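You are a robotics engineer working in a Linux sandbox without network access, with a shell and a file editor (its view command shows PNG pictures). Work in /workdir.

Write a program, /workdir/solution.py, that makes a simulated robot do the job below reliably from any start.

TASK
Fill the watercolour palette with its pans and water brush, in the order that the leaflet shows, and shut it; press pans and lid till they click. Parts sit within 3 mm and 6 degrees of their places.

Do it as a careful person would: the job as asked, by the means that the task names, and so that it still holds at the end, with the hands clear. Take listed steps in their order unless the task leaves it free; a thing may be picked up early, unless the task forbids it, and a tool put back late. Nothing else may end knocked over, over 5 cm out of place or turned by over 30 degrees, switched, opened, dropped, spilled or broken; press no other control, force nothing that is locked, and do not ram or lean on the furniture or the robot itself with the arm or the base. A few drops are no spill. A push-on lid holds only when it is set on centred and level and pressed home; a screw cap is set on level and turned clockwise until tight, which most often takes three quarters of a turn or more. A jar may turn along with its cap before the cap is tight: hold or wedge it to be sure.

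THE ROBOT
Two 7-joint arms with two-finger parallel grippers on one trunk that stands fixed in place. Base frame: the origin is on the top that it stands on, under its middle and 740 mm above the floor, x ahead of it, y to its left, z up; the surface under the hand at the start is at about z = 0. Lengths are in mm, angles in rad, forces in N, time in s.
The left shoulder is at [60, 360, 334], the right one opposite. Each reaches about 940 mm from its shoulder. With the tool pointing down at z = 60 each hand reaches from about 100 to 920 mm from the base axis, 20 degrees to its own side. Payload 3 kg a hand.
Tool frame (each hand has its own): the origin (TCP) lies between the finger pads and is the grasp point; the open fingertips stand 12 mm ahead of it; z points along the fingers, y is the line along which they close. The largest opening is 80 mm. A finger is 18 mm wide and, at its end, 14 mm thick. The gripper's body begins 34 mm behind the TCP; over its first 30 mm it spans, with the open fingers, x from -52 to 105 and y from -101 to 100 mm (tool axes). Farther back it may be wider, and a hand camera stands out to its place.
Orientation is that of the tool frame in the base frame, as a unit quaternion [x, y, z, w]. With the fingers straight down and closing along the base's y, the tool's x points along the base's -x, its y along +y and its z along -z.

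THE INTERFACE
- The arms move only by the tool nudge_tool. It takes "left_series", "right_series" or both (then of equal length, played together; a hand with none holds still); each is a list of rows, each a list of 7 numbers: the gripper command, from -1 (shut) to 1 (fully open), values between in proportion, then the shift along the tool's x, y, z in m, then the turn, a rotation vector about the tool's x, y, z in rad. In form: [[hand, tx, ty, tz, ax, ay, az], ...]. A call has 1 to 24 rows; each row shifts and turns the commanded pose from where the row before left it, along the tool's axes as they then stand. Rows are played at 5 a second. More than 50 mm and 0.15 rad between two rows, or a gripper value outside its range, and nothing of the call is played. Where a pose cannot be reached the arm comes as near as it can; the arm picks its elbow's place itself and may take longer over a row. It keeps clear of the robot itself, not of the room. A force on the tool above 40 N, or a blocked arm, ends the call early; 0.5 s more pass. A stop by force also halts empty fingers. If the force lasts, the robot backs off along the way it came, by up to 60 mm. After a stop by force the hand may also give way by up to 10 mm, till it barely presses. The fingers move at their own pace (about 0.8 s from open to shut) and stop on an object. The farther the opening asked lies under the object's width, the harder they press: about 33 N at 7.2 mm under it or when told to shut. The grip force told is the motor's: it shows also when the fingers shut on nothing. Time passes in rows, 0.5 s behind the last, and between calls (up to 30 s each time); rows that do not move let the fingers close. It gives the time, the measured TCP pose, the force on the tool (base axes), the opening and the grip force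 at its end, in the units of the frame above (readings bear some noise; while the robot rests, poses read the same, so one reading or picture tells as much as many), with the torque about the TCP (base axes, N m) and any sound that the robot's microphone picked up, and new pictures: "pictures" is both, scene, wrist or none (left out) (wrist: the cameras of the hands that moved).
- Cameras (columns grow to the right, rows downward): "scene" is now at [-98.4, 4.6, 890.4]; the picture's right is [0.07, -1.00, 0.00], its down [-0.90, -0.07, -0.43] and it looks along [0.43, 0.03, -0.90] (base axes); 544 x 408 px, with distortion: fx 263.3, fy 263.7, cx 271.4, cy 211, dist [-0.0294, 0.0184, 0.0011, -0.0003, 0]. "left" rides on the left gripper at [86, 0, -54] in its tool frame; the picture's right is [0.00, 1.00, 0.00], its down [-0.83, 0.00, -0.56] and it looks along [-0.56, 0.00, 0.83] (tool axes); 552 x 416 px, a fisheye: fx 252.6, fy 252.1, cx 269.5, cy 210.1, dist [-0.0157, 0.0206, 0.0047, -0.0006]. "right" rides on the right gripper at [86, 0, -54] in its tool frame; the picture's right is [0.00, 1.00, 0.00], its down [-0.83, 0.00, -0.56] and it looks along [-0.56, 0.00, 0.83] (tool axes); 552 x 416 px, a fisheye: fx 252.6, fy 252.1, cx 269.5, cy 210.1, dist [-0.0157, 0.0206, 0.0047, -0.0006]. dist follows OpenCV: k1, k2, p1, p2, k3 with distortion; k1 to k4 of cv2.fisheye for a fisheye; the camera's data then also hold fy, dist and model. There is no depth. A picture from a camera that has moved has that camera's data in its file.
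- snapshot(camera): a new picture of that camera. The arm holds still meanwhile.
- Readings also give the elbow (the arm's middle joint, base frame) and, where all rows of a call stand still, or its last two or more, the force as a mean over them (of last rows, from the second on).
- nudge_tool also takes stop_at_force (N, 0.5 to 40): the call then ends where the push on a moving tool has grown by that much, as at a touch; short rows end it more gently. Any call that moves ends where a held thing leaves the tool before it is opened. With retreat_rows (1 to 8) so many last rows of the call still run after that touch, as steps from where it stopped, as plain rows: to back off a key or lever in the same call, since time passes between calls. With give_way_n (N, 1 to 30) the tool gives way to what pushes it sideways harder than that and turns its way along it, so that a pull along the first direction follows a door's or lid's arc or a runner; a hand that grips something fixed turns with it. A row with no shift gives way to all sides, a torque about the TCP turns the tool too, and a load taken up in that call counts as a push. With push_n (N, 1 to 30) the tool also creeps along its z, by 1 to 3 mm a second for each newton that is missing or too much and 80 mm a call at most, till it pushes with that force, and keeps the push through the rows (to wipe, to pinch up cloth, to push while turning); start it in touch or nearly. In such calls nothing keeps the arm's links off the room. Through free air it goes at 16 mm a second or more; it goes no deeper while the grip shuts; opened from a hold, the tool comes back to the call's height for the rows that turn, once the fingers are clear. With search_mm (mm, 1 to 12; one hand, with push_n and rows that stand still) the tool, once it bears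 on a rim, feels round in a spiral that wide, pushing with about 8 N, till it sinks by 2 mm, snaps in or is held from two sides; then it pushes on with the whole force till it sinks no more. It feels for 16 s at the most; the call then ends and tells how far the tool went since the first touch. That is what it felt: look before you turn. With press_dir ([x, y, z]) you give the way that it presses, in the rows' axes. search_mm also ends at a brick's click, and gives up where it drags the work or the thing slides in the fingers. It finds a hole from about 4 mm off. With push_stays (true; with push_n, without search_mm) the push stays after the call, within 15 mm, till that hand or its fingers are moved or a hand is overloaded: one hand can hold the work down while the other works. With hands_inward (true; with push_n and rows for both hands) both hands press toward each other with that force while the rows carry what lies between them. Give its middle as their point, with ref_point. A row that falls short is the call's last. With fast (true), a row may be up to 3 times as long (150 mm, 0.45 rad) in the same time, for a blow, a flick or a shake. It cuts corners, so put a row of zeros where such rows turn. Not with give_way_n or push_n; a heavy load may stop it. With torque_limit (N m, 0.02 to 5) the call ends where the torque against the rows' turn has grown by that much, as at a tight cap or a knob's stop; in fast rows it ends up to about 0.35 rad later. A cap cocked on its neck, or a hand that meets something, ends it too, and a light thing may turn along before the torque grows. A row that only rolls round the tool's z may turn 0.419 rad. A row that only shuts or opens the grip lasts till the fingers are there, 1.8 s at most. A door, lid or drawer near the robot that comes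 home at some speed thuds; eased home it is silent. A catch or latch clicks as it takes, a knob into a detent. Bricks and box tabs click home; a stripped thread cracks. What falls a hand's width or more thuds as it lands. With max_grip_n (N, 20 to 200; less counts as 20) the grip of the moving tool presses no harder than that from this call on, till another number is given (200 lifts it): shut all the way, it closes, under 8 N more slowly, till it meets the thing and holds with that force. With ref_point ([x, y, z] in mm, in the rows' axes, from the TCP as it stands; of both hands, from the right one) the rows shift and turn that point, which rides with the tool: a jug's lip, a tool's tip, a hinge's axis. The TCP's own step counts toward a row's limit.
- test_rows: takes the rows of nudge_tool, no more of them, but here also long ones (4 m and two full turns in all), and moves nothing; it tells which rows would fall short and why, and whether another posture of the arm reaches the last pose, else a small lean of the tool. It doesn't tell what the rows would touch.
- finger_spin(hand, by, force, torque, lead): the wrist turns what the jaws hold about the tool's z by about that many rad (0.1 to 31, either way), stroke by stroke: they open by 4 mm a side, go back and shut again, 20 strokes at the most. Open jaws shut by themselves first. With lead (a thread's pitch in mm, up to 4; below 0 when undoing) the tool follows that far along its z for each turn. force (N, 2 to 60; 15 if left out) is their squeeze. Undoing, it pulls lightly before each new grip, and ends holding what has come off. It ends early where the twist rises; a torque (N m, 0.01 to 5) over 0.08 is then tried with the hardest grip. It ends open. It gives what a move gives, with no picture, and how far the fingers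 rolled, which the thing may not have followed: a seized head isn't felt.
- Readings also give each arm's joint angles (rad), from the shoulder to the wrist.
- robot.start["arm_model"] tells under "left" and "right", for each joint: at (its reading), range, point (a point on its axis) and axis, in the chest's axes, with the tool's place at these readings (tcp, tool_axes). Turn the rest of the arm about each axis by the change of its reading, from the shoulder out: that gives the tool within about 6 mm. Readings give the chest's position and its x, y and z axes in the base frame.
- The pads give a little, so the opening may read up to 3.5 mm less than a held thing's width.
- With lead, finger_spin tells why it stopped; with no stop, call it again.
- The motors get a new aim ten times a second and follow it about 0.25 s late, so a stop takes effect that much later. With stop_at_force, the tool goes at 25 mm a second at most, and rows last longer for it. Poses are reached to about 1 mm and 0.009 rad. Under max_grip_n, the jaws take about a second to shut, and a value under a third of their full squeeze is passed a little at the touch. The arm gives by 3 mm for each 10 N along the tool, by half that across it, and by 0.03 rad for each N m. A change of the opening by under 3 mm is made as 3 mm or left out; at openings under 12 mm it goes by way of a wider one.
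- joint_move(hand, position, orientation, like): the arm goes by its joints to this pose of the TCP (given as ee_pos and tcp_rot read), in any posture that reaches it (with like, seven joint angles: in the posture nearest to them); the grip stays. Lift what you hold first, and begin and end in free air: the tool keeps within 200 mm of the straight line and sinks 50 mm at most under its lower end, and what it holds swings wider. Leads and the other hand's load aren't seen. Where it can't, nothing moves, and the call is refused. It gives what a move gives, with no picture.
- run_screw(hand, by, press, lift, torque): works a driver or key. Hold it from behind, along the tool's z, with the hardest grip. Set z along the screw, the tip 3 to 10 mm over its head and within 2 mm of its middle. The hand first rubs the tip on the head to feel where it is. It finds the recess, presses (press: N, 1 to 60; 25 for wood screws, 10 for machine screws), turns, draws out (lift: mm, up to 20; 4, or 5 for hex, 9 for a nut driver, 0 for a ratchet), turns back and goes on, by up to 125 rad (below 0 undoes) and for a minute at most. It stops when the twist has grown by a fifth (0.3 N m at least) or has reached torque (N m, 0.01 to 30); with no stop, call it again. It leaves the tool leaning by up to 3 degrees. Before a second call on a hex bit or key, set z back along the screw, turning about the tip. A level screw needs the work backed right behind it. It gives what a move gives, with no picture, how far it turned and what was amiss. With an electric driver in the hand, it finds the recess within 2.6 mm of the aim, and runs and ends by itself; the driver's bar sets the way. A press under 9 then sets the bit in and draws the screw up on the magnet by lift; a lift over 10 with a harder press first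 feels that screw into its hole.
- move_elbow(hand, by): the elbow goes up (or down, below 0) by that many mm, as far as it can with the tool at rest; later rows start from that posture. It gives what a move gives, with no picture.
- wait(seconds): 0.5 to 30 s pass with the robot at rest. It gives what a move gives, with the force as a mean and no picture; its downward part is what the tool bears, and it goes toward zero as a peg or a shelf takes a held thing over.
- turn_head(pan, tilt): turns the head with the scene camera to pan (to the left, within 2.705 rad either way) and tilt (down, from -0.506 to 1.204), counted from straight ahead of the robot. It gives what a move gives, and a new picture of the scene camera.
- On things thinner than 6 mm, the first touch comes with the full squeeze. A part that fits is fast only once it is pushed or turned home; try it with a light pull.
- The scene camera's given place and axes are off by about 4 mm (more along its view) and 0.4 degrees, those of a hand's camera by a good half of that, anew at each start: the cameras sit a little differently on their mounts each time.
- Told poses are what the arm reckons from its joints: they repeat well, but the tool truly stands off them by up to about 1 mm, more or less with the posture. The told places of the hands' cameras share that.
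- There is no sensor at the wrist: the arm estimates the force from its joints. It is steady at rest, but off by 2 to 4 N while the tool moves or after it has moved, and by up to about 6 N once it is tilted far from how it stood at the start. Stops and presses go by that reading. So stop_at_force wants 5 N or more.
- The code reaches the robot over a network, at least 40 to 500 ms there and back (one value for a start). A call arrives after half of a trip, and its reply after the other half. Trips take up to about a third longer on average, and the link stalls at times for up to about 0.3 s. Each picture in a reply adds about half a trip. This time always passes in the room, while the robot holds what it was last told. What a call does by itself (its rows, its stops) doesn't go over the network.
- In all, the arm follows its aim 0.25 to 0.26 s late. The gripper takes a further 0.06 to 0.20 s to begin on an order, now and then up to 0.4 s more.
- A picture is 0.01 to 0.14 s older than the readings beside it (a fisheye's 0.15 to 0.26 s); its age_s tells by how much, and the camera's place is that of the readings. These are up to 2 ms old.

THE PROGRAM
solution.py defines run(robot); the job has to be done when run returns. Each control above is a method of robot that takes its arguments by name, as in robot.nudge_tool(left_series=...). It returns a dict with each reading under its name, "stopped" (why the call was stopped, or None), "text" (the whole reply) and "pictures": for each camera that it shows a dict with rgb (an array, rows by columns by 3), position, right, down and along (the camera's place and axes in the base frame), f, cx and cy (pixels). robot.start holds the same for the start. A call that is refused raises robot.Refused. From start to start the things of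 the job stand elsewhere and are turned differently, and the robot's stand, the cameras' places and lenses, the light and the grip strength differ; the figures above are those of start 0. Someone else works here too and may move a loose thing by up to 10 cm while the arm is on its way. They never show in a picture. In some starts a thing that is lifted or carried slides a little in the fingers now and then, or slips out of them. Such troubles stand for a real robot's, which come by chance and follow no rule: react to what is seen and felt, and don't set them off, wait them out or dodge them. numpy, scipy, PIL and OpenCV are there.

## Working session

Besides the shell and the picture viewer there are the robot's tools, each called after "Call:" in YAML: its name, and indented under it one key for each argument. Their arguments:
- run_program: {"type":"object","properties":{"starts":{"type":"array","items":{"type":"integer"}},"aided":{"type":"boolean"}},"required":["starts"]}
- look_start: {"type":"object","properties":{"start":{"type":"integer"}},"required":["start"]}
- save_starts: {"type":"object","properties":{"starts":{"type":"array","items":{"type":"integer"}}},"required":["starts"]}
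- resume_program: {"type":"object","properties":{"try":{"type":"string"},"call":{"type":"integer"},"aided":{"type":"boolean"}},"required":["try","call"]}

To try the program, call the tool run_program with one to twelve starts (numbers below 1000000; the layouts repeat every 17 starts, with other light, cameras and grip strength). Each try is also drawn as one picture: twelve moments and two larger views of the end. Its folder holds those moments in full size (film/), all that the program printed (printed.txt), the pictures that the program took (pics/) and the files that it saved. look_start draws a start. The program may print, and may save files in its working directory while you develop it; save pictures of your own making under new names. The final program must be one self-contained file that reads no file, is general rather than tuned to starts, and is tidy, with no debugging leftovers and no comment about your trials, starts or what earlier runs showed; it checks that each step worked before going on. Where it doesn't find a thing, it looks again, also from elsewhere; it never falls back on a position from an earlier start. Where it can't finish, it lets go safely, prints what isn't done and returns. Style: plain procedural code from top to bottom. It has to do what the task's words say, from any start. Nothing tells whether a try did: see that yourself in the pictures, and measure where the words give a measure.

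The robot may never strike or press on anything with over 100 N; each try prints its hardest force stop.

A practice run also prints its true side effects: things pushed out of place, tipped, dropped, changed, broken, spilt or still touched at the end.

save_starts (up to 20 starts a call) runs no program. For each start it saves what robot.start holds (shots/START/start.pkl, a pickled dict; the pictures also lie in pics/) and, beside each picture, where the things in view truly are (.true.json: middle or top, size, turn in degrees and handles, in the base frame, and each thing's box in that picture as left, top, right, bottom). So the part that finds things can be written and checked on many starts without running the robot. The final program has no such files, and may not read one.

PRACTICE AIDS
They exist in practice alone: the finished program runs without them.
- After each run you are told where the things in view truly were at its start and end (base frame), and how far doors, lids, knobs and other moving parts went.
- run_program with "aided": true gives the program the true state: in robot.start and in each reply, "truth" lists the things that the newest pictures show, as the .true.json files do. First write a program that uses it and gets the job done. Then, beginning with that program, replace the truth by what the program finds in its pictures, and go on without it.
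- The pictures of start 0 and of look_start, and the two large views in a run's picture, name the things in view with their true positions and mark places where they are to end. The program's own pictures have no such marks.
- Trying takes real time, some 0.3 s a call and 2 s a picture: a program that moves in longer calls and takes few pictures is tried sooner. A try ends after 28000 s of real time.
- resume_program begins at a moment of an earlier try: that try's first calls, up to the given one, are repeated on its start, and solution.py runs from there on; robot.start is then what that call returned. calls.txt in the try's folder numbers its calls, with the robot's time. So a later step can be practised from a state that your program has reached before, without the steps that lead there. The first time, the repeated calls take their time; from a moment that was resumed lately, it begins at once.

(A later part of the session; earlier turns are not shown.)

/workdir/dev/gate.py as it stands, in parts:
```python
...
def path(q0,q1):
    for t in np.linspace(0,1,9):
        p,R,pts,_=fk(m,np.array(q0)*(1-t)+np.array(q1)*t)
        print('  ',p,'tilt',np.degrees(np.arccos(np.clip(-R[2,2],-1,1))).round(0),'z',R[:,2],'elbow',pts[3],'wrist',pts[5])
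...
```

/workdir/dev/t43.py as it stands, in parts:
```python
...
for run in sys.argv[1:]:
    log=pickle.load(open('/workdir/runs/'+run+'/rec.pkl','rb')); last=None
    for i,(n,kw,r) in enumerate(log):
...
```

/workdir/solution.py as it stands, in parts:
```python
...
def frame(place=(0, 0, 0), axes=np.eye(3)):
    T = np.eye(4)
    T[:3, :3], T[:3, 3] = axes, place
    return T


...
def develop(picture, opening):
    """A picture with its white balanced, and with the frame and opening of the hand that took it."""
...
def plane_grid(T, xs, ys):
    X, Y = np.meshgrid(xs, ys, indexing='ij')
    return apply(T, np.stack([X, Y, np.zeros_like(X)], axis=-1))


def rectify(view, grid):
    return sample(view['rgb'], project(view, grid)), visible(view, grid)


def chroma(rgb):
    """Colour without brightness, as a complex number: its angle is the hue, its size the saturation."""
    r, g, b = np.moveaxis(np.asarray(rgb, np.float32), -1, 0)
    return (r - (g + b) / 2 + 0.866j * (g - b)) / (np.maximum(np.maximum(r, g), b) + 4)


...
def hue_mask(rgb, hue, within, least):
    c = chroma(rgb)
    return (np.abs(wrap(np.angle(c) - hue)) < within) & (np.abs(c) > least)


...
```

Call:
run_program:
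  starts: [510,511,512,513,514,515,516,517,518]

```text
start 510: the program ran to its end; ended at 416 s after 396 calls; force stops 0; side effects: none; picture: runs/056_start510/film.png
truly, at the start (base frame, mm): water brush middle [436.0, 140.0, 24.0], turned -180.0 degrees; watercolour pan middle [235.0, -87.0, 12.0], turned 156.0 degrees; watercolour pan middle [228.0, 308.0, 12.0], turned 96.0 degrees; watercolour pan middle [244.0, -33.0, 12.0], turned -159.0 degrees; watercolour pan middle [396.0, 329.0, 12.0], turned -135.0 degrees; watercolour pan middle [355.0, -3.0, 12.0], turned -105.0 degrees; watercolour pan middle [446.0, 296.0, 12.0], turned 103.0 degrees; watercolour pan middle [436.0, 247.0, 12.0], turned -98.0 degrees; palette lid middle [360.0, 140.0, 16.0], turned -90.0 degrees; pocket palette leaflet middle [613.0, 56.0, 133.0], turned -91.0 degrees; small board middle [340.0, 140.0, 12.0], turned -90.0 degrees; watercolour palette middle [260.0, 140.0, 11.0], turned -90.0 degrees; yellow t-shirt middle [310.0, -298.0, 18.0], its own corners (two of the hem, then the upper outer ends) [[355.0, -234.0, 1.0], [324.0, -173.0, 2.0], [250.0, -244.0, 44.0], [391.0, -228.0, 16.0]], the middle of its top edge [319.0, -383.0, 34.0], 29% lying open
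truly, at the end (base frame, mm): water brush middle [244.0, 140.0, 18.0], turned -180.0 degrees; watercolour pan middle [268.0, 215.0, 18.0], turned -89.0 degrees; watercolour pan middle [268.0, 190.0, 18.0], turned 90.0 degrees; watercolour pan middle [268.0, 165.0, 18.0], turned -90.0 degrees; watercolour pan middle [268.0, 140.0, 18.0], turned 90.0 degrees; watercolour pan middle [268.0, 115.0, 18.0], turned -90.0 degrees; watercolour pan middle [268.0, 90.0, 18.0], turned 90.0 degrees; watercolour pan middle [268.0, 65.0, 18.0], turned -90.0 degrees; palette lid middle [260.0, 140.0, 19.0], turned -90.0 degrees; watercolour palette middle [260.0, 140.0, 11.0], turned -90.0 degrees; small board middle [340.0, 141.0, 12.0], turned -90.0 degrees; pocket palette leaflet middle [613.0, 56.0, 133.0], turned -91.0 degrees; yellow t-shirt middle [310.0, -298.0, 18.0], its own corners (two of the hem, then the upper outer ends) [[355.0, -234.0, 1.0], [324.0, -173.0, 2.0], [250.0, -244.0, 44.0], [391.0, -228.0, 16.0]], the middle of its top edge [319.0, -383.0, 34.0], 29% lying open
The palette is filled and shut.

start 511: the program ran to its end; ended at 651 s after 495 calls; force stops 0; side effects: none; picture: runs/056_start511/film.png
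truly, at the start (base frame, mm): water brush middle [436.0, 240.0, 24.0], turned -180.0 degrees; watercolour pan middle [343.0, 71.0, 12.0], turned -151.0 degrees; watercolour pan middle [402.0, 483.0, 9.0], turned -64.0 degrees; watercolour pan middle [267.0, -1.0, 9.0], turned 176.0 degrees; watercolour pan middle [375.0, 426.0, 12.0], turned -139.0 degrees; watercolour pan middle [464.0, 386.0, 12.0], turned 164.0 degrees; watercolour pan middle [281.0, 434.0, 12.0], turned 51.0 degrees; watercolour pan middle [281.0, 371.0, 12.0], turned 175.0 degrees; palette lid middle [360.0, 240.0, 16.0], turned -90.0 degrees; pocket palette leaflet middle [613.0, 212.0, 133.0], turned -91.0 degrees; small board middle [340.0, 240.0, 12.0], turned -90.0 degrees; watercolour palette middle [260.0, 240.0, 11.0], turned -90.0 degrees
truly, at the end (base frame, mm): water brush middle [243.0, 241.0, 18.0], turned 179.0 degrees; watercolour pan middle [267.0, 314.0, 18.0], turned 90.0 degrees; watercolour pan middle [267.0, 289.0, 18.0], turned -90.0 degrees; watercolour pan middle [267.0, 264.0, 18.0], turned 90.0 degrees; watercolour pan middle [267.0, 239.0, 18.0], turned 90.0 degrees; watercolour pan middle [266.0, 214.0, 18.0], turned 90.0 degrees; watercolour pan middle [266.0, 189.0, 18.0], turned -91.0 degrees; watercolour pan middle [266.0, 164.0, 18.0], turned -90.0 degrees; palette lid middle [259.0, 239.0, 19.0], turned -90.0 degrees; watercolour palette middle [259.0, 239.0, 11.0], turned -90.0 degrees; small board middle [340.0, 240.0, 12.0], turned -90.0 degrees; pocket palette leaflet middle [613.0, 212.0, 133.0], turned -91.0 degrees; yellow t-shirt middle [310.0, -198.0, 18.0], its own corners (two of the hem, then the upper outer ends) [[355.0, -134.0, 1.0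], [324.0, -73.0, 2.0], [250.0, -144.0, 44.0], [391.0, -128.0, 16.0]], the middle of its top edge [319.0, -283.0, 34.0], 29% lying open
pan 3: it slipped out of the fingers; looking again
The palette is filled and shut.

start 512: the program ran to its end; ended at 498 s after 463 calls; force stops 0; side effects: none; picture: runs/056_start512/film.png
truly, at the start (base frame, mm): water brush middle [436.0, 190.0, 24.0], turned -180.0 degrees; watercolour pan middle [363.0, -20.0, 12.0], turned -12.0 degrees; watercolour pan middle [199.0, 312.0, 10.0], turned -175.0 degrees; watercolour pan middle [374.0, 69.0, 12.0], turned 95.0 degrees; watercolour pan middle [475.0, 310.0, 10.0], turned 37.0 degrees; watercolour pan middle [206.0, -16.0, 10.0], turned 66.0 degrees; watercolour pan middle [399.0, 322.0, 12.0], turned -20.0 degrees; watercolour pan middle [244.0, 47.0, 12.0], turned -19.0 degrees; palette lid middle [360.0, 190.0, 16.0], turned -90.0 degrees; pocket palette leaflet middle [612.0, 202.0, 133.0], turned -90.0 degrees; small board middle [340.0, 190.0, 12.0], turned -90.0 degrees
truly, at the end (base frame, mm): water brush middle [242.0, 191.0, 18.0], turned 179.0 degrees; watercolour pan middle [267.0, 265.0, 18.0], turned -90.0 degrees; watercolour pan middle [267.0, 240.0, 18.0], turned 90.0 degrees; watercolour pan middle [267.0, 215.0, 18.0], turned 90.0 degrees; watercolour pan middle [267.0, 190.0, 18.0], turned 89.0 degrees; watercolour pan middle [267.0, 165.0, 18.0], turned 90.0 degrees; watercolour pan middle [266.0, 140.0, 18.0], turned 90.0 degrees; watercolour pan middle [266.0, 115.0, 18.0], turned -90.0 degrees; palette lid middle [259.0, 190.0, 19.0], turned -90.0 degrees; watercolour palette middle [259.0, 190.0, 11.0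], turned -90.0 degrees; small board middle [340.0, 191.0, 12.0], turned -90.0 degrees; pocket palette leaflet middle [612.0, 202.0, 133.0], turned -90.0 degrees; yellow t-shirt middle [310.0, -248.0, 18.0], its own corners (two of the hem, then the upper outer ends) [[355.0, -184.0, 1.0], [324.0, -123.0, 2.0], [250.0, -194.0, 44.0], [391.0, -178.0, 16.0]], the middle of its top edge [319.0, -333.0, 34.0], 29% lying open
The palette is filled and shut.

start 513: the program ran to its end; ended at 537 s after 502 calls; force stops 0; side effects: none; picture: runs/056_start513/film.png
truly, at the start (base frame, mm): water brush middle [436.0, 190.0, 24.0], turned -180.0 degrees; watercolour pan middle [460.0, 25.0, 12.0], turned -108.0 degrees; watercolour pan middle [318.0, 49.0, 12.0], turned -74.0 degrees; watercolour pan middle [321.0, -52.0, 9.0], turned -6.0 degrees; watercolour pan middle [253.0, 429.0, 10.0], turned -74.0 degrees; watercolour pan middle [264.0, 0.0, 12.0], turned 58.0 degrees; watercolour pan middle [237.0, 349.0, 12.0], turned 24.0 degrees; watercolour pan middle [369.0, 379.0, 12.0], turned 41.0 degrees; palette lid middle [360.0, 190.0, 16.0], turned -90.0 degrees; pocket palette leaflet middle [619.0, 188.0, 133.0], turned -88.0 degrees; small board middle [340.0, 190.0, 12.0], turned -90.0 degrees; watercolour palette middle [260.0, 190.0, 11.0], turned -90.0 degrees; yellow t-shirt middle [310.0, -248.0, 18.0], its own corners (two of the hem, then the upper outer ends) [[355.0, -184.0, 1.0], [324.0, -123.0, 2.0], [250.0, -194.0, 44.0], [391.0, -178.0, 16.0]], the middle of its top edge [319.0, -333.0, 34.0], 29% lying open
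truly, at the end (base frame, mm): water brush middle [244.0, 190.0, 18.0], turned -180.0 degrees; watercolour pan middle [268.0, 265.0, 18.0], turned -90.0 degrees; watercolour pan middle [268.0, 240.0, 18.0], turned 90.0 degrees; watercolour pan middle [268.0, 215.0, 18.0], turned -90.0 degrees; watercolour pan middle [268.0, 190.0, 18.0], turned 90.0 degrees; watercolour pan middle [268.0, 165.0, 18.0], turned 90.0 degrees; watercolour pan middle [268.0, 140.0, 18.0], turned -90.0 degrees; watercolour pan middle [268.0, 115.0, 18.0], turned -90.0 degrees; palette lid middle [260.0, 190.0, 19.0], turned -90.0 degrees; watercolour palette middle [260.0, 190.0, 11.0], turned -90.0 degrees; small board middle [340.0, 191.0, 12.0], turned -90.0 degrees; pocket palette leaflet middle [619.0, 188.0, 133.0], turned -88.0 degrees; yellow t-shirt middle [310.0, -248.0, 18.0], its own corners (two of the hem, then the upper outer ends) [[355.0, -184.0, 1.0], [324.0, -123.0, 1.0], [250.0, -194.0, 44.0], [391.0, -178.0, 16.0]], the middle of its top edge [319.0, -333.0, 34.0], 29% lying open
The palette is filled and shut.

start 514: the program ran to its end; ended at 495 s after 461 calls; force stops 0; side effects: none; picture: runs/056_start514/film.png
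truly, at the start (base frame, mm): water brush middle [436.0, 190.0, 24.0], turned -180.0 degrees; watercolour pan middle [412.0, -50.0, 10.0], turned 28.0 degrees; watercolour pan middle [261.0, 56.0, 12.0], turned 62.0 degrees; watercolour pan middle [420.0, 32.0, 12.0], turned 114.0 degrees; watercolour pan middle [398.0, 360.0, 12.0], turned 168.0 degrees; watercolour pan middle [226.0, -1.0, 12.0], turned -1.0 degrees; watercolour pan middle [404.0, 419.0, 12.0], turned 57.0 degrees; watercolour pan middle [476.0, 98.0, 10.0], turned 125.0 degrees; palette lid middle [360.0, 190.0, 16.0], turned -90.0 degrees; pocket palette leaflet middle [612.0, 109.0, 133.0], turned -92.0 degrees; small board middle [340.0, 190.0, 12.0], turned -90.0 degrees; watercolour palette middle [260.0, 190.0, 11.0], turned -90.0 degrees
truly, at the end (base frame, mm): water brush middle [242.0, 191.0, 18.0], turned -180.0 degrees; watercolour pan middle [266.0, 264.0, 18.0], turned 90.0 degrees; watercolour pan middle [266.0, 239.0, 18.0], turned 91.0 degrees; watercolour pan middle [266.0, 214.0, 18.0], turned 90.0 degrees; watercolour pan middle [267.0, 189.0, 18.0], turned 90.0 degrees; watercolour pan middle [267.0, 164.0, 18.0], turned -90.0 degrees; watercolour pan middle [267.0, 139.0, 18.0], turned -90.0 degrees; watercolour pan middle [267.0, 114.0, 18.0], turned 91.0 degrees; palette lid middle [259.0, 189.0, 19.0], turned -90.0 degrees; watercolour palette middle [259.0, 189.0, 11.0], turned -90.0 degrees; small board middle [340.0, 191.0, 12.0], turned -90.0 degrees; pocket palette leaflet middle [612.0, 109.0, 133.0], turned -92.0 degrees; yellow t-shirt middle [310.0, -248.0, 18.0], its own corners (two of the hem, then the upper outer ends) [[355.0, -184.0, 1.0], [324.0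, -123.0, 2.0], [250.0, -194.0, 44.0], [391.0, -178.0, 16.0]], the middle of its top edge [319.0, -333.0, 34.0], 29% lying open
pan 3: stopped in row 1 (right hand): the force on the tool changed by as much as was asked; the commanded pose now lies on the row's line, as far along as the tool got; looking again
The palette is filled and shut.

start 515: the program ran to its end; ended at 793 s after 572 calls; force stops 0; side effects: none; picture: runs/056_start515/film.png
truly, at the start (base frame, mm): water brush middle [436.0, 390.0, 24.0], turned -180.0 degrees; watercolour pan middle [206.0, 193.0, 10.0], turned 67.0 degrees; watercolour pan middle [203.0, 552.0, 9.0], turned 22.0 degrees; watercolour pan middle [287.0, 213.0, 12.0], turned 153.0 degrees; watercolour pan middle [449.0, 511.0, 12.0], turned 148.0 degrees; watercolour pan middle [439.0, 212.0, 12.0], turned 83.0 degrees; watercolour pan middle [462.0, 572.0, 12.0], turned -15.0 degrees; watercolour pan middle [415.0, 562.0, 12.0], turned -131.0 degrees; palette lid middle [360.0, 390.0, 16.0], turned -90.0 degrees; watercolour palette middle [260.0, 390.0, 11.0], turned -90.0 degrees; small board middle [340.0, 390.0, 12.0], turned -90.0 degrees; pocket palette leaflet middle [600.0, 311.0, 133.0], turned -93.0 degrees; yellow t-shirt middle [310.0, -48.0, 18.0], its own corners (two of the hem, then the upper outer ends) [[355.0, 16.0, 1.0], [324.0, 77.0, 2.0], [250.0, 6.0, 44.0], [391.0, 22.0, 16.0]], the middle of its top edge [319.0, -133.0, 34.0], 29% lying open
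truly, at the end (base frame, mm): water brush middle [244.0, 393.0, 18.0], turned -180.0 degrees; watercolour pan middle [267.0, 469.0, 18.0], turned -90.0 degrees; watercolour pan middle [267.0, 444.0, 18.0], turned 90.0 degrees; watercolour pan middle [267.0, 419.0, 18.0], turned -90.0 degrees; watercolour pan middle [268.0, 394.0, 18.0], turned 90.0 degrees; watercolour pan middle [268.0, 369.0, 18.0], turned 90.0 degrees; watercolour pan middle [268.0, 344.0, 18.0], turned -90.0 degrees; watercolour pan middle [268.0, 319.0, 18.0], turned -89.0 degrees; palette lid middle [260.0, 394.0, 19.0], turned -90.0 degrees; watercolour palette middle [260.0, 394.0, 11.0], turned -90.0 degrees; small board middle [340.0, 391.0, 12.0], turned -90.0 degrees; pocket palette leaflet middle [600.0, 311.0, 133.0], turned -93.0 degrees; yellow t-shirt middle [310.0, -48.0, 18.0], its own corners (two of the hem, then the upper outer ends) [[355.0, 16.0, 1.0], [324.0, 77.0, 2.0], [250.0, 6.0, 44.0], [391.0, 22.0, 16.0]], the middle of its top edge [319.0, -133.0, 34.0], 29% lying open
The palette is filled and shut.

start 516: the program ran to its end; ended at 859 s after 543 calls; force stops 0; side effects: none; picture: runs/056_start516/film.png
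truly, at the start (base frame, mm): water brush middle [436.0, 190.0, 24.0], turned -180.0 degrees; watercolour pan middle [223.0, 53.0, 12.0], turned -100.0 degrees; watercolour pan middle [457.0, 374.0, 12.0], turned -65.0 degrees; watercolour pan middle [298.0, -49.0, 9.0], turned -101.0 degrees; watercolour pan middle [294.0, 404.0, 12.0], turned 100.0 degrees; watercolour pan middle [389.0, 339.0, 12.0], turned 156.0 degrees; watercolour pan middle [454.0, 316.0, 12.0], turned -127.0 degrees; watercolour pan middle [199.0, 376.0, 10.0], turned 174.0 degrees; palette lid middle [360.0, 190.0, 16.0], turned -90.0 degrees; pocket palette leaflet middle [610.0, 152.0, 133.0], turned -86.0 degrees; watercolour palette middle [260.0, 190.0, 11.0], turned -90.0 degrees; small board middle [340.0, 190.0, 12.0], turned -90.0 degrees
truly, at the end (base frame, mm): water brush middle [242.0, 191.0, 18.0], turned 180.0 degrees; watercolour pan middle [266.0, 265.0, 18.0], turned -89.0 degrees; watercolour pan middle [266.0, 240.0, 18.0], turned -90.0 degrees; watercolour pan middle [266.0, 215.0, 18.0], turned -90.0 degrees; watercolour pan middle [266.0, 190.0, 18.0], turned 90.0 degrees; watercolour pan middle [266.0, 165.0, 18.0], turned 90.0 degrees; watercolour pan middle [266.0, 140.0, 18.0], turned 90.0 degrees; watercolour pan middle [266.0, 115.0, 18.0], turned 90.0 degrees; palette lid middle [258.0, 190.0, 19.0], turned -90.0 degrees; watercolour palette middle [258.0, 190.0, 11.0], turned -90.0 degrees; small board middle [340.0, 191.0, 12.0], turned -90.0 degrees; pocket palette leaflet middle [610.0, 152.0, 133.0], turned -86.0 degrees; yellow t-shirt middle [310.0, -248.0, 18.0], its own corners (two of the hem, then the upper outer ends) [[355.0, -184.0,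 1.0], [324.0, -123.0, 2.0], [250.0, -194.0, 44.0], [391.0, -178.0, 16.0]], the middle of its top edge [319.0, -333.0, 34.0], 29% lying open
The palette is filled and shut.

start 517: the program ran to its end; ended at 628 s after 522 calls; force stops 0; side effects: none; picture: runs/056_start517/film.png
truly, at the start (base frame, mm): water brush middle [436.0, 290.0, 24.0], turned -180.0 degrees; watercolour pan middle [420.0, 135.0, 12.0], turned 166.0 degrees; watercolour pan middle [326.0, 479.0, 12.0], turned -156.0 degrees; watercolour pan middle [454.0, 53.0, 10.0], turned -24.0 degrees; watercolour pan middle [209.0, 433.0, 10.0], turned -176.0 degrees; watercolour pan middle [224.0, 113.0, 12.0], turned -62.0 degrees; watercolour pan middle [358.0, 531.0, 10.0], turned 170.0 degrees; watercolour pan middle [347.0, 116.0, 12.0], turned -39.0 degrees; palette lid middle [360.0, 290.0, 16.0], turned -90.0 degrees; pocket palette leaflet middle [612.0, 232.0, 133.0], turned -87.0 degrees; small board middle [340.0, 290.0, 12.0], turned -90.0 degrees; watercolour palette middle [260.0, 290.0, 11.0], turned -90.0 degrees; yellow t-shirt middle [310.0, -148.0, 18.0], its own corners (two of the hem, then the upper outer ends) [[355.0, -84.0, 1.0], [324.0, -24.0, 2.0], [250.0, -94.0, 44.0], [391.0, -78.0, 16.0]], the middle of its top edge [318.0, -233.0, 34.0], 29% lying open
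truly, at the end (base frame, mm): water brush middle [242.0, 290.0, 18.0], turned 180.0 degrees; watercolour pan middle [267.0, 365.0, 18.0], turned 90.0 degrees; watercolour pan middle [267.0, 340.0, 18.0], turned 90.0 degrees; watercolour pan middle [267.0, 315.0, 18.0], turned 90.0 degrees; watercolour pan middle [267.0, 290.0, 18.0], turned 90.0 degrees; watercolour pan middle [267.0, 265.0, 18.0], turned -90.0 degrees; watercolour pan middle [267.0, 240.0, 18.0], turned 90.0 degrees; watercolour pan middle [267.0, 215.0, 18.0], turned -90.0 degrees; palette lid middle [259.0, 290.0, 19.0], turned -90.0 degrees; watercolour palette middle [259.0, 290.0, 11.0], turned -90.0 degrees; small board middle [340.0, 291.0, 12.0], turned -90.0 degrees; pocket palette leaflet middle [612.0, 232.0, 133.0], turned -87.0 degrees; yellow t-shirt middle [310.0, -148.0, 18.0], its own corners (two of the hem, then the upper outer ends) [[355.0, -84.0, 1.0], [324.0, -24.0, 2.0], [250.0, -94.0, 44.0], [391.0, -78.0, 16.0]], the middle of its top edge [318.0, -233.0, 34.0], 29% lying open
The palette is filled and shut.

start 518: the program ran to its end; ended at 446 s after 416 calls; force stops 0; side effects: none; picture: runs/056_start518/film.png
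truly, at the start (base frame, mm): water brush middle [386.0, 140.0, 24.0], turned -180.0 degrees; watercolour pan middle [188.0, -47.0, 12.0], turned 27.0 degrees; watercolour pan middle [327.0, 13.0, 12.0], turned 180.0 degrees; watercolour pan middle [238.0, 303.0, 12.0], turned 11.0 degrees; watercolour pan middle [296.0, 295.0, 12.0], turned -23.0 degrees; watercolour pan middle [381.0, -17.0, 12.0], turned 56.0 degrees; watercolour pan middle [203.0, 265.0, 12.0], turned -175.0 degrees; watercolour pan middle [402.0, 288.0, 12.0], turned 111.0 degrees; palette lid middle [310.0, 140.0, 16.0], turned -90.0 degrees; pocket palette leaflet middle [582.0, 82.0, 133.0], turned -90.0 degrees; small board middle [290.0, 140.0, 12.0], turned -90.0 degrees; watercolour palette middle [210.0, 140.0, 11.0], turned -90.0 degrees
truly, at the end (base frame, mm): water brush middle [192.0, 139.0, 18.0], turned 180.0 degrees; watercolour pan middle [217.0, 213.0, 18.0], turned 89.0 degrees; watercolour pan middle [217.0, 188.0, 18.0], turned 89.0 degrees; watercolour pan middle [217.0, 163.0, 18.0], turned 90.0 degrees; watercolour pan middle [217.0, 138.0, 18.0], turned 90.0 degrees; watercolour pan middle [216.0, 113.0, 18.0], turned 90.0 degrees; watercolour pan middle [216.0, 88.0, 18.0], turned -90.0 degrees; watercolour pan middle [216.0, 63.0, 18.0], turned 90.0 degrees; palette lid middle [209.0, 138.0, 19.0], turned -90.0 degrees; watercolour palette middle [209.0, 138.0, 11.0], turned -90.0 degrees; small board middle [290.0, 140.0, 12.0], turned -90.0 degrees; pocket palette leaflet middle [582.0, 82.0, 133.0], turned -90.0 degrees; yellow t-shirt middle [260.0, -298.0, 18.0], its own corners (two of the hem, then the upper outer ends) [[305.0, -234.0, 1.0], [274.0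, -174.0, 2.0], [200.0, -244.0, 44.0], [341.0, -228.0, 16.0]], the middle of its top edge [269.0, -383.0, 34.0], 29% lying open
The palette is filled and shut.
```

Call:
run_program:
  starts: [519,520,521,522,523,524,525,526]

```text
start 519: the program ran to its end; ended at 558 s after 483 calls; force stops 0; side effects: none; picture: runs/057_start519/film.png
truly, at the start (base frame, mm): water brush middle [436.0, 240.0, 24.0], turned -180.0 degrees; watercolour pan middle [220.0, 41.0, 12.0], turned -45.0 degrees; watercolour pan middle [463.0, 382.0, 12.0], turned 113.0 degrees; watercolour pan middle [281.0, 80.0, 12.0], turned 143.0 degrees; watercolour pan middle [349.0, 466.0, 12.0], turned -176.0 degrees; watercolour pan middle [460.0, 105.0, 12.0], turned 86.0 degrees; watercolour pan middle [346.0, 389.0, 12.0], turned 37.0 degrees; watercolour pan middle [379.0, 103.0, 12.0], turned 68.0 degrees; palette lid middle [360.0, 240.0, 16.0], turned -90.0 degrees; pocket palette leaflet middle [620.0, 181.0, 133.0], turned -87.0 degrees; small board middle [340.0, 240.0, 12.0], turned -90.0 degrees; watercolour palette middle [260.0, 240.0, 11.0], turned -90.0 degrees; yellow t-shirt middle [310.0, -198.0, 18.0], its own corners (two of the hem, then the upper outer ends) [[355.0, -134.0, 1.0], [324.0, -73.0, 2.0], [250.0, -144.0, 44.0], [391.0, -128.0, 16.0]], the middle of its top edge [319.0, -283.0, 34.0], 29% lying open
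truly, at the end (base frame, mm): water brush middle [243.0, 240.0, 18.0], turned -180.0 degrees; watercolour pan middle [267.0, 314.0, 18.0], turned -89.0 degrees; watercolour pan middle [267.0, 289.0, 18.0], turned 90.0 degrees; watercolour pan middle [267.0, 264.0, 18.0], turned 90.0 degrees; watercolour pan middle [268.0, 239.0, 18.0], turned 90.0 degrees; watercolour pan middle [268.0, 214.0, 18.0], turned 89.0 degrees; watercolour pan middle [268.0, 189.0, 18.0], turned -90.0 degrees; watercolour pan middle [268.0, 164.0, 18.0], turned -90.0 degrees; palette lid middle [260.0, 239.0, 19.0], turned -90.0 degrees; watercolour palette middle [260.0, 239.0, 11.0], turned -90.0 degrees; small board middle [340.0, 241.0, 12.0], turned -90.0 degrees; pocket palette leaflet middle [620.0, 181.0, 133.0], turned -87.0 degrees; yellow t-shirt middle [310.0, -198.0, 18.0], its own corners (two of the hem, then the upper outer ends) [[355.0, -134.0, 1.0], [324.0, -73.0, 2.0], [250.0, -144.0, 44.0], [391.0, -128.0, 16.0]], the middle of its top edge [319.0, -283.0, 34.0], 29% lying open
The palette is filled and shut.

start 520: the program ran to its end; ended at 788 s after 552 calls; force stops 0; side effects: none; picture: runs/057_start520/film.png
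truly, at the start (base frame, mm): water brush middle [436.0, 390.0, 24.0], turned -180.0 degrees; watercolour pan middle [439.0, 190.0, 12.0], turned 55.0 degrees; watercolour pan middle [472.0, 400.0, 10.0], turned 4.0 degrees; watercolour pan middle [455.0, 275.0, 12.0], turned -80.0 degrees; watercolour pan middle [476.0, 513.0, 9.0], turned 101.0 degrees; watercolour pan middle [203.0, 523.0, 9.0], turned -162.0 degrees; watercolour pan middle [223.0, 576.0, 12.0], turned -29.0 degrees; watercolour pan middle [442.0, 589.0, 12.0], turned 29.0 degrees; palette lid middle [360.0, 390.0, 16.0], turned -90.0 degrees; small board middle [340.0, 390.0, 12.0], turned -90.0 degrees; watercolour palette middle [260.0, 390.0, 11.0], turned -90.0 degrees; pocket palette leaflet middle [614.0, 348.0, 133.0], turned -88.0 degrees; yellow t-shirt middle [310.0, -48.0, 18.0], its own corners (two of the hem, then the upper outer ends) [[355.0, 16.0, 1.0], [324.0, 77.0, 2.0], [250.0, 6.0, 44.0], [391.0, 22.0, 16.0]], the middle of its top edge [319.0, -133.0, 34.0], 29% lying open
truly, at the end (base frame, mm): water brush middle [243.0, 395.0, 18.0], turned -180.0 degrees; watercolour pan middle [267.0, 470.0, 18.0], turned -90.0 degrees; watercolour pan middle [267.0, 445.0, 18.0], turned -90.0 degrees; watercolour pan middle [267.0, 420.0, 18.0], turned -90.0 degrees; watercolour pan middle [267.0, 395.0, 18.0], turned -90.0 degrees; watercolour pan middle [267.0, 370.0, 18.0], turned 90.0 degrees; watercolour pan middle [267.0, 345.0, 18.0], turned -90.0 degrees; watercolour pan middle [267.0, 320.0, 18.0], turned -90.0 degrees; palette lid middle [259.0, 395.0, 19.0], turned -90.0 degrees; watercolour palette middle [259.0, 395.0, 11.0], turned -90.0 degrees; small board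 middle [340.0, 391.0, 12.0], turned -90.0 degrees; pocket palette leaflet middle [614.0, 348.0, 133.0], turned -88.0 degrees; yellow t-shirt middle [310.0, -48.0, 18.0], its own corners (two of the hem, then the upper outer ends) [[355.0, 16.0, 1.0], [324.0, 77.0, 2.0], [250.0, 6.0, 44.0], [391.0, 22.0, 16.0]], the middle of its top edge [319.0, -133.0, 34.0], 29% lying open
The palette is filled and shut.

start 521: the program ran to its end; ended at 689 s after 539 calls; force stops 0; side effects: none; picture: runs/057_start521/film.png
truly, at the start (base frame, mm): water brush middle [436.0, 390.0, 24.0], turned -180.0 degrees; watercolour pan middle [219.0, 176.0, 12.0], turned -105.0 degrees; watercolour pan middle [475.0, 416.0, 10.0], turned -161.0 degrees; watercolour pan middle [441.0, 198.0, 12.0], turned -82.0 degrees; watercolour pan middle [363.0, 578.0, 12.0], turned 36.0 degrees; watercolour pan middle [390.0, 268.0, 12.0], turned -101.0 degrees; watercolour pan middle [220.0, 597.0, 12.0], turned 52.0 degrees; watercolour pan middle [307.0, 590.0, 12.0], turned -46.0 degrees; palette lid middle [360.0, 390.0, 16.0], turned -90.0 degrees; small board middle [340.0, 390.0, 12.0], turned -90.0 degrees; watercolour palette middle [260.0, 390.0, 11.0], turned -90.0 degrees; pocket palette leaflet middle [619.0, 364.0, 133.0], turned -92.0 degrees; yellow t-shirt middle [310.0, -48.0, 18.0], its own corners (two of the hem, then the upper outer ends) [[355.0, 16.0, 1.0], [324.0, 77.0, 2.0], [250.0, 6.0, 44.0], [391.0, 22.0, 16.0]], the middle of its top edge [319.0, -133.0, 34.0], 29% lying open
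truly, at the end (base frame, mm): water brush middle [244.0, 397.0, 18.0], turned 180.0 degrees; watercolour pan middle [268.0, 471.0, 18.0], turned 90.0 degrees; watercolour pan middle [268.0, 446.0, 18.0], turned 90.0 degrees; watercolour pan middle [268.0, 421.0, 18.0], turned 90.0 degrees; watercolour pan middle [269.0, 396.0, 18.0], turned -89.0 degrees; watercolour pan middle [268.0, 371.0, 18.0], turned -90.0 degrees; watercolour pan middle [269.0, 346.0, 18.0], turned -89.0 degrees; watercolour pan middle [269.0, 321.0, 18.0], turned -90.0 degrees; palette lid middle [260.0, 396.0, 19.0], turned -90.0 degrees; watercolour palette middle [260.0, 396.0, 11.0], turned -90.0 degrees; small board middle [340.0, 391.0, 12.0], turned -90.0 degrees; pocket palette leaflet middle [619.0, 364.0, 133.0], turned -92.0 degrees; yellow t-shirt middle [310.0, -48.0, 18.0], its own corners (two of the hem, then the upper outer ends) [[355.0, 16.0, 1.0], [324.0, 77.0, 2.0], [250.0, 6.0, 44.0], [391.0, 22.0, 16.0]], the middle of its top edge [319.0, -133.0, 34.0], 29% lying open
The palette is filled and shut.

start 522: the program ran to its end; ended at 574 s after 428 calls; force stops 0; side effects: none; picture: runs/057_start522/film.png
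truly, at the start (base frame, mm): water brush middle [436.0, 190.0, 24.0], turned -180.0 degrees; watercolour pan middle [321.0, 21.0, 12.0], turned -32.0 degrees; watercolour pan middle [426.0, 329.0, 12.0], turned -131.0 degrees; watercolour pan middle [373.0, 40.0, 12.0], turned -96.0 degrees; watercolour pan middle [308.0, 423.0, 11.0], turned -164.0 degrees; watercolour pan middle [382.0, 337.0, 12.0], turned 178.0 degrees; watercolour pan middle [269.0, 347.0, 12.0], turned 81.0 degrees; watercolour pan middle [242.0, 419.0, 12.0], turned -35.0 degrees; palette lid middle [360.0, 190.0, 16.0], turned -90.0 degrees; pocket palette leaflet middle [620.0, 108.0, 133.0], turned -92.0 degrees; small board middle [340.0, 190.0, 12.0], turned -90.0 degrees; watercolour palette middle [260.0, 190.0, 11.0], turned -90.0 degrees
truly, at the end (base frame, mm): water brush middle [244.0, 191.0, 18.0], turned -180.0 degrees; watercolour pan middle [268.0, 265.0, 18.0], turned -90.0 degrees; watercolour pan middle [268.0, 240.0, 18.0], turned 90.0 degrees; watercolour pan middle [268.0, 215.0, 18.0], turned -90.0 degrees; watercolour pan middle [268.0, 190.0, 18.0], turned 91.0 degrees; watercolour pan middle [268.0, 165.0, 18.0], turned 90.0 degrees; watercolour pan middle [268.0, 140.0, 18.0], turned -90.0 degrees; watercolour pan middle [268.0, 115.0, 18.0], turned 90.0 degrees; palette lid middle [260.0, 190.0, 19.0], turned -90.0 degrees; watercolour palette middle [260.0, 190.0, 11.0], turned -90.0 degrees; small board middle [340.0, 191.0, 12.0], turned -90.0 degrees; pocket palette leaflet middle [620.0, 108.0, 133.0], turned -92.0 degrees; yellow t-shirt middle [310.0, -248.0, 18.0], its own corners (two of the hem, then the upper outer ends) [[355.0, -184.0, 1.0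], [324.0, -123.0, 2.0], [250.0, -194.0, 44.0], [391.0, -178.0, 16.0]], the middle of its top edge [319.0, -333.0, 34.0], 29% lying open
The palette is filled and shut.

start 523: the program ran to its end; ended at 368 s after 374 calls; force stops 0; side effects: none; picture: runs/057_start523/film.png
truly, at the start (base frame, mm): water brush middle [386.0, 140.0, 24.0], turned -180.0 degrees; watercolour pan middle [207.0, -22.0, 12.0], turned 83.0 degrees; watercolour pan middle [426.0, 271.0, 6.0], turned -3.0 degrees; watercolour pan middle [234.0, -79.0, 12.0], turned 101.0 degrees; watercolour pan middle [327.0, 257.0, 12.0], turned 90.0 degrees; watercolour pan middle [318.0, -64.0, 12.0], turned 95.0 degrees; watercolour pan middle [333.0, 306.0, 12.0], turned 77.0 degrees; watercolour pan middle [155.0, 161.0, 6.0], turned -179.0 degrees; palette lid middle [310.0, 140.0, 16.0], turned -90.0 degrees; pocket palette leaflet middle [558.0, 104.0, 133.0], turned -88.0 degrees; small board middle [290.0, 140.0, 12.0], turned -90.0 degrees
truly, at the end (base frame, mm): water brush middle [192.0, 140.0, 18.0], turned -180.0 degrees; watercolour pan middle [216.0, 214.0, 18.0], turned 90.0 degrees; watercolour pan middle [216.0, 189.0, 18.0], turned 90.0 degrees; watercolour pan middle [216.0, 164.0, 18.0], turned 91.0 degrees; watercolour pan middle [217.0, 139.0, 18.0], turned 90.0 degrees; watercolour pan middle [217.0, 114.0, 18.0], turned 90.0 degrees; watercolour pan middle [217.0, 89.0, 18.0], turned -90.0 degrees; watercolour pan middle [217.0, 64.0, 18.0], turned -89.0 degrees; palette lid middle [209.0, 139.0, 19.0], turned -90.0 degrees; watercolour palette middle [209.0, 139.0, 11.0], turned -90.0 degrees; small board middle [290.0, 140.0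, 12.0], turned -90.0 degrees; pocket palette leaflet middle [558.0, 104.0, 133.0], turned -88.0 degrees; yellow t-shirt middle [260.0, -298.0, 18.0], its own corners (two of the hem, then the upper outer ends) [[305.0, -234.0, 1.0], [274.0, -174.0, 2.0], [200.0, -244.0, 44.0], [341.0, -228.0, 16.0]], the middle of its top edge [269.0, -383.0, 34.0], 29% lying open
The palette is filled and shut.

start 524: the program ran to its end; ended at 535 s after 497 calls; force stops 0; side effects: none; picture: runs/057_start524/film.png
truly, at the start (base frame, mm): water brush middle [436.0, 390.0, 24.0], turned -180.0 degrees; watercolour pan middle [400.0, 219.0, 12.0], turned 107.0 degrees; watercolour pan middle [325.0, 528.0, 12.0], turned -175.0 degrees; watercolour pan middle [397.0, 553.0, 12.0], turned -61.0 degrees; watercolour pan middle [227.0, 592.0, 12.0], turned 21.0 degrees; watercolour pan middle [310.0, 172.0, 12.0], turned 25.0 degrees; watercolour pan middle [253.0, 257.0, 12.0], turned -42.0 degrees; watercolour pan middle [477.0, 376.0, 9.0], turned -61.0 degrees; palette lid middle [360.0, 390.0, 16.0], turned -90.0 degrees; watercolour palette middle [260.0, 390.0, 11.0], turned -90.0 degrees; yellow t-shirt middle [310.0, -48.0, 18.0], its own corners (two of the hem, then the upper outer ends) [[355.0, 16.0, 1.0], [324.0, 76.0, 2.0], [250.0, 6.0, 44.0], [391.0, 22.0, 16.0]], the middle of its top edge [318.0, -133.0, 34.0], 29% lying open; small board middle [340.0, 390.0, 12.0], turned -90.0 degrees; pocket palette leaflet middle [621.0, 417.0, 133.0], turned -88.0 degrees
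truly, at the end (base frame, mm): water brush middle [243.0, 394.0, 18.0], turned 180.0 degrees; watercolour pan middle [268.0, 469.0, 18.0], turned -90.0 degrees; watercolour pan middle [268.0, 444.0, 18.0], turned 91.0 degrees; watercolour pan middle [268.0, 419.0, 18.0], turned 90.0 degrees; watercolour pan middle [268.0, 394.0, 18.0], turned -90.0 degrees; watercolour pan middle [268.0, 369.0, 18.0], turned 90.0 degrees; watercolour pan middle [268.0, 344.0, 18.0], turned -90.0 degrees; watercolour pan middle [268.0, 319.0, 18.0], turned -90.0 degrees; palette lid middle [260.0, 394.0, 19.0], turned -90.0 degrees; watercolour palette middle [260.0, 394.0, 11.0], turned -90.0 degrees; small board middle [340.0, 390.0, 12.0], turned -90.0 degrees; pocket palette leaflet middle [621.0, 417.0, 133.0], turned -88.0 degrees; yellow t-shirt middle [310.0, -48.0, 18.0], its own corners (two of the hem, then the upper outer ends) [[355.0, 16.0, 1.0], [324.0, 76.0, 2.0], [250.0, 6.0, 44.0], [391.0, 22.0, 16.0]], the middle of its top edge [318.0, -133.0, 34.0], 29% lying open
The palette is filled and shut.

start 525: the program ran to its end; ended at 578 s after 484 calls; force stops 0; side effects: none; picture: runs/057_start525/film.png
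truly, at the start (base frame, mm): water brush middle [436.0, 190.0, 24.0], turned -180.0 degrees; watercolour pan middle [283.0, 57.0, 12.0], turned 113.0 degrees; watercolour pan middle [386.0, 372.0, 12.0], turned -78.0 degrees; watercolour pan middle [295.0, -51.0, 9.0], turned -132.0 degrees; watercolour pan middle [445.0, 309.0, 12.0], turned -107.0 degrees; watercolour pan middle [476.0, 45.0, 9.0], turned -97.0 degrees; watercolour pan middle [283.0, 336.0, 12.0], turned 99.0 degrees; watercolour pan middle [445.0, 363.0, 12.0], turned -73.0 degrees; palette lid middle [360.0, 190.0, 16.0], turned -90.0 degrees; pocket palette leaflet middle [604.0, 219.0, 133.0], turned -90.0 degrees; small board middle [340.0, 190.0, 12.0], turned -90.0 degrees; watercolour palette middle [260.0, 190.0, 11.0], turned -90.0 degrees; yellow t-shirt middle [310.0, -248.0, 18.0], its own corners (two of the hem, then the upper outer ends) [[355.0, -184.0, 1.0], [324.0, -123.0, 2.0], [250.0, -194.0, 44.0], [391.0, -178.0, 16.0]], the middle of its top edge [319.0, -333.0, 34.0], 29% lying open
truly, at the end (base frame, mm): water brush middle [242.0, 190.0, 18.0], turned 180.0 degrees; watercolour pan middle [268.0, 265.0, 18.0], turned 90.0 degrees; watercolour pan middle [268.0, 240.0, 18.0], turned -90.0 degrees; watercolour pan middle [268.0, 215.0, 18.0], turned -91.0 degrees; watercolour pan middle [268.0, 190.0, 18.0], turned -91.0 degrees; watercolour pan middle [267.0, 165.0, 18.0], turned -91.0 degrees; watercolour pan middle [267.0, 140.0, 18.0], turned 90.0 degrees; watercolour pan middle [267.0, 115.0, 18.0], turned -91.0 degrees; palette lid middle [260.0, 190.0, 19.0], turned -90.0 degrees; watercolour palette middle [260.0, 190.0, 11.0], turned -90.0 degrees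; small board middle [340.0, 191.0, 12.0], turned -90.0 degrees; pocket palette leaflet middle [604.0, 219.0, 133.0], turned -90.0 degrees; yellow t-shirt middle [310.0, -248.0, 18.0], its own corners (two of the hem, then the upper outer ends) [[355.0, -184.0, 1.0], [324.0, -123.0, 2.0], [250.0, -194.0, 44.0], [391.0, -178.0, 16.0]], the middle of its top edge [319.0, -333.0, 34.0], 29% lying open
The palette is filled and shut.

start 526: the program ran to its end; ended at 667 s after 518 calls; force stops 0; side effects: none; picture: runs/057_start526/film.png
truly, at the start (base frame, mm): water brush middle [436.0, 290.0, 24.0], turned -180.0 degrees; watercolour pan middle [362.0, 52.0, 10.0], turned 126.0 degrees; watercolour pan middle [287.0, 473.0, 12.0], turned -92.0 degrees; watercolour pan middle [219.0, 68.0, 12.0], turned -60.0 degrees; watercolour pan middle [368.0, 487.0, 12.0], turned 160.0 degrees; watercolour pan middle [264.0, 162.0, 12.0], turned 21.0 degrees; watercolour pan middle [204.0, 507.0, 9.0], turned 145.0 degrees; watercolour pan middle [394.0, 422.0, 12.0], turned -88.0 degrees; palette lid middle [360.0, 290.0, 16.0], turned -90.0 degrees; pocket palette leaflet middle [602.0, 276.0, 133.0], turned -96.0 degrees; small board middle [340.0, 290.0, 12.0], turned -90.0 degrees; watercolour palette middle [260.0, 290.0, 11.0], turned -90.0 degrees; yellow t-shirt middle [310.0, -148.0, 18.0], its own corners (two of the hem, then the upper outer ends) [[355.0, -84.0, 1.0], [324.0, -23.0, 2.0], [250.0, -94.0, 44.0], [391.0, -78.0, 16.0]], the middle of its top edge [319.0, -233.0, 34.0], 29% lying open
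truly, at the end (base frame, mm): water brush middle [243.0, 290.0, 18.0], turned -180.0 degrees; watercolour pan middle [267.0, 364.0, 18.0], turned 90.0 degrees; watercolour pan middle [267.0, 339.0, 18.0], turned 90.0 degrees; watercolour pan middle [267.0, 314.0, 18.0], turned -91.0 degrees; watercolour pan middle [267.0, 289.0, 18.0], turned 90.0 degrees; watercolour pan middle [267.0, 264.0, 18.0], turned 90.0 degrees; watercolour pan middle [267.0, 239.0, 18.0], turned 91.0 degrees; watercolour pan middle [267.0, 214.0, 18.0], turned -90.0 degrees; palette lid middle [259.0, 289.0, 19.0], turned -90.0 degrees; watercolour palette middle [259.0, 289.0, 11.0], turned -90.0 degrees; small board middle [340.0, 290.0, 12.0], turned -90.0 degrees; pocket palette leaflet middle [602.0, 276.0, 133.0], turned -96.0 degrees; yellow t-shirt middle [310.0, -148.0, 18.0], its own corners (two of the hem, then the upper outer ends) [[355.0, -84.0, 1.0], [324.0, -23.0, 2.0], [250.0, -94.0, 44.0], [391.0, -78.0, 16.0]], the middle of its top edge [319.0, -233.0, 34.0], 29% lying open
The palette is filled and shut.
```

```bash
cd /workdir/runs; python - <<'E'
import glob, json, numpy as np, cv2, sys
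sys.path.insert(0,'/workdir')
import solution as S
from PIL import Image
pal={510:(260,140),511:(259,239),512:(259,190),513:(260,190),514:(259,189),515:(260,394),516:(258,190),517:(259,290),518:(209,138),519:(260,239),520:(259,395),521:(260,396),522:(260,190),523:(209,139),524:(260,394),525:(260,190),526:(259,289)}
def load(p):
    j=json.load(open(p[:-4]+'.json')); j['rgb']=np.array(Image.open(p).convert('RGB')); return S.develop(j,80)
tiles=[]
for s,(x,y) in pal.items():
    d=glob.glob(f'05[67]_start{s}')[0]; best=None
    for p in sorted(glob.glob(d+'/pics/*.png'))[-12:]:
        if 'scene' in p: continue
        v=load(p)
        g=S.plane_grid(S.frame((x,y,22)),np.arange(40,-40,-.5),np.arange(104,-104,-.5))
        rgb,seen=S.rectify(v,g); c=S.chroma(rgb)
        teal=S.hue_mask(rgb,-3.0,.3,.3)[100:130].sum()
        score=(np.abs(c)>.4)[35:95].sum()*(teal>1200)
        if best is None or score>best[0]: best=(score,rgb,p)
    t=np.clip(best[1]*200/np.percentile(best[1],97),0,255).astype(np.uint8).copy()
    cv2.putText(t,str(s),(4,14),0,.5,(255,0,255),2); tiles.append(t)
v=load(sorted(glob.glob('057_start526/pics/*right.png'))[4]); 
tiles.append(np.zeros_like(tiles[0]))
m=np.vstack([np.hstack(tiles[i:i+3]) for i in range(0,18,3)])
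leaf=[np.array(Image.open(p).convert('RGB')) for p in sorted(glob.glob('057_start526/pics/*right.png'))[4:6]]
l=np.hstack(leaf); l=np.pad(l,((0,0),(0,m.shape[1]-l.shape[1]),(0,0)))
Image.fromarray(np.vstack([m,l])).save('/tmp/check.png')
E
for d in 056_* 057_*; do cmp -s $d/solution.py ../solution.py || echo differs $d; done; ls /workdir
```

```text
__pycache__
dev
dump.py
pics
runs
shots
solution.py
start0
```

View /tmp/check.png

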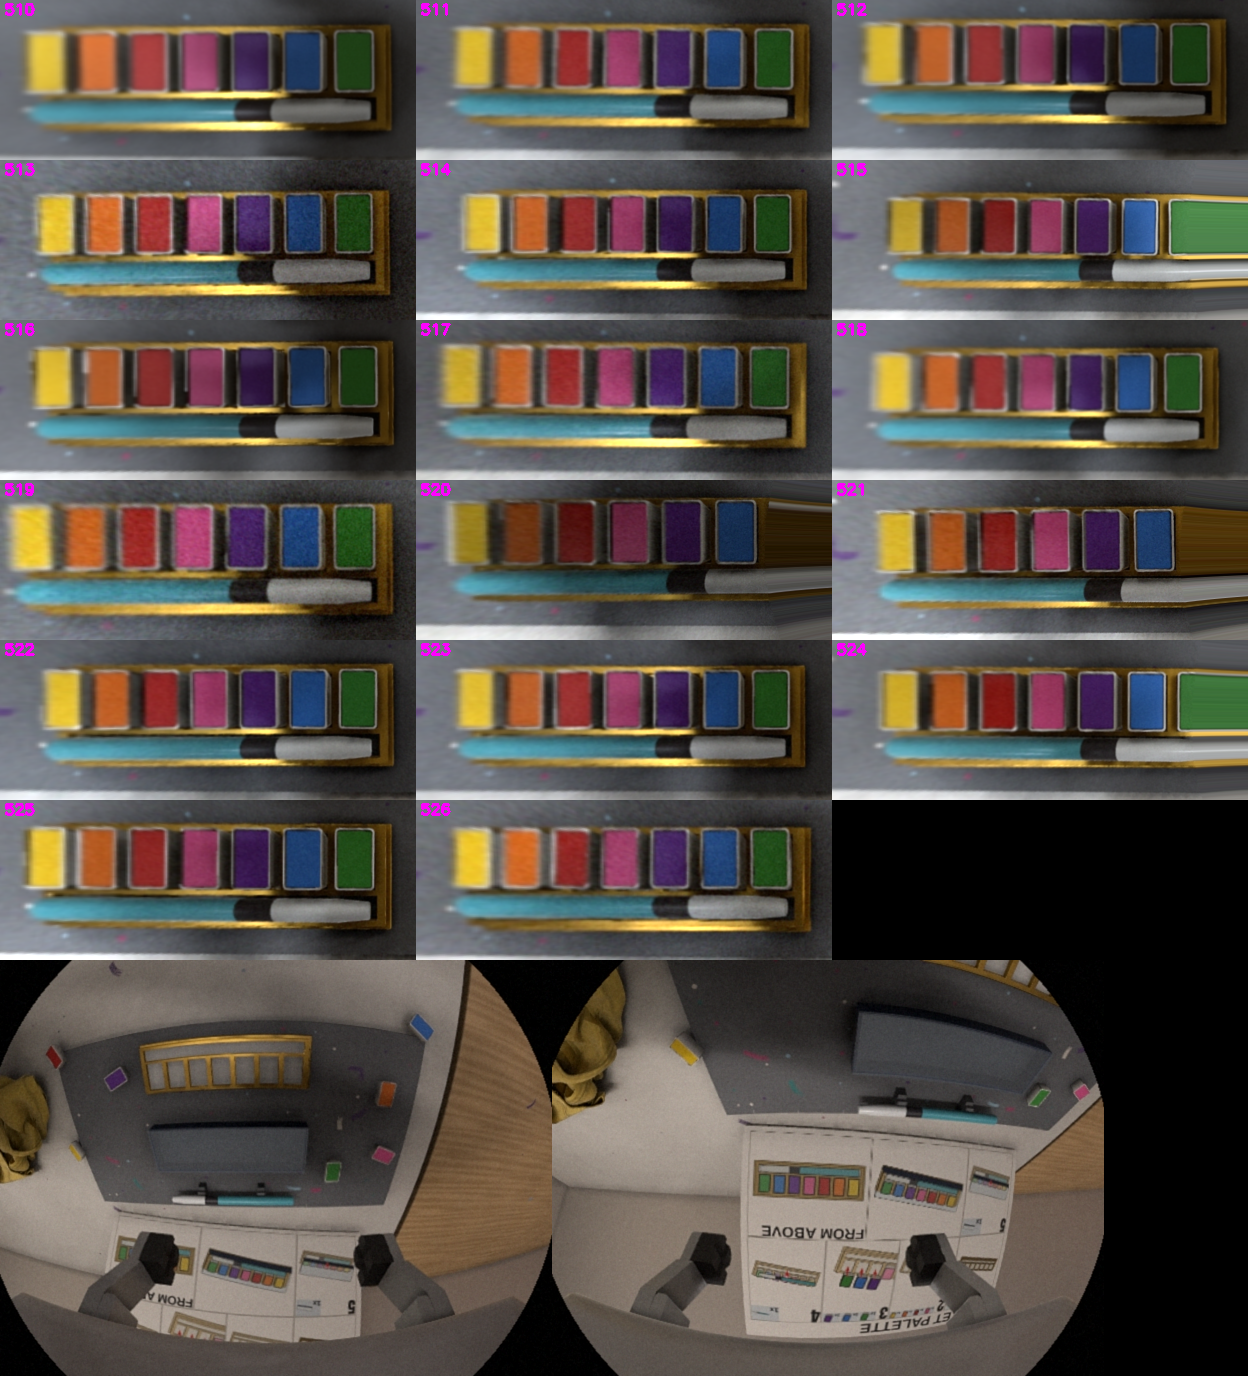

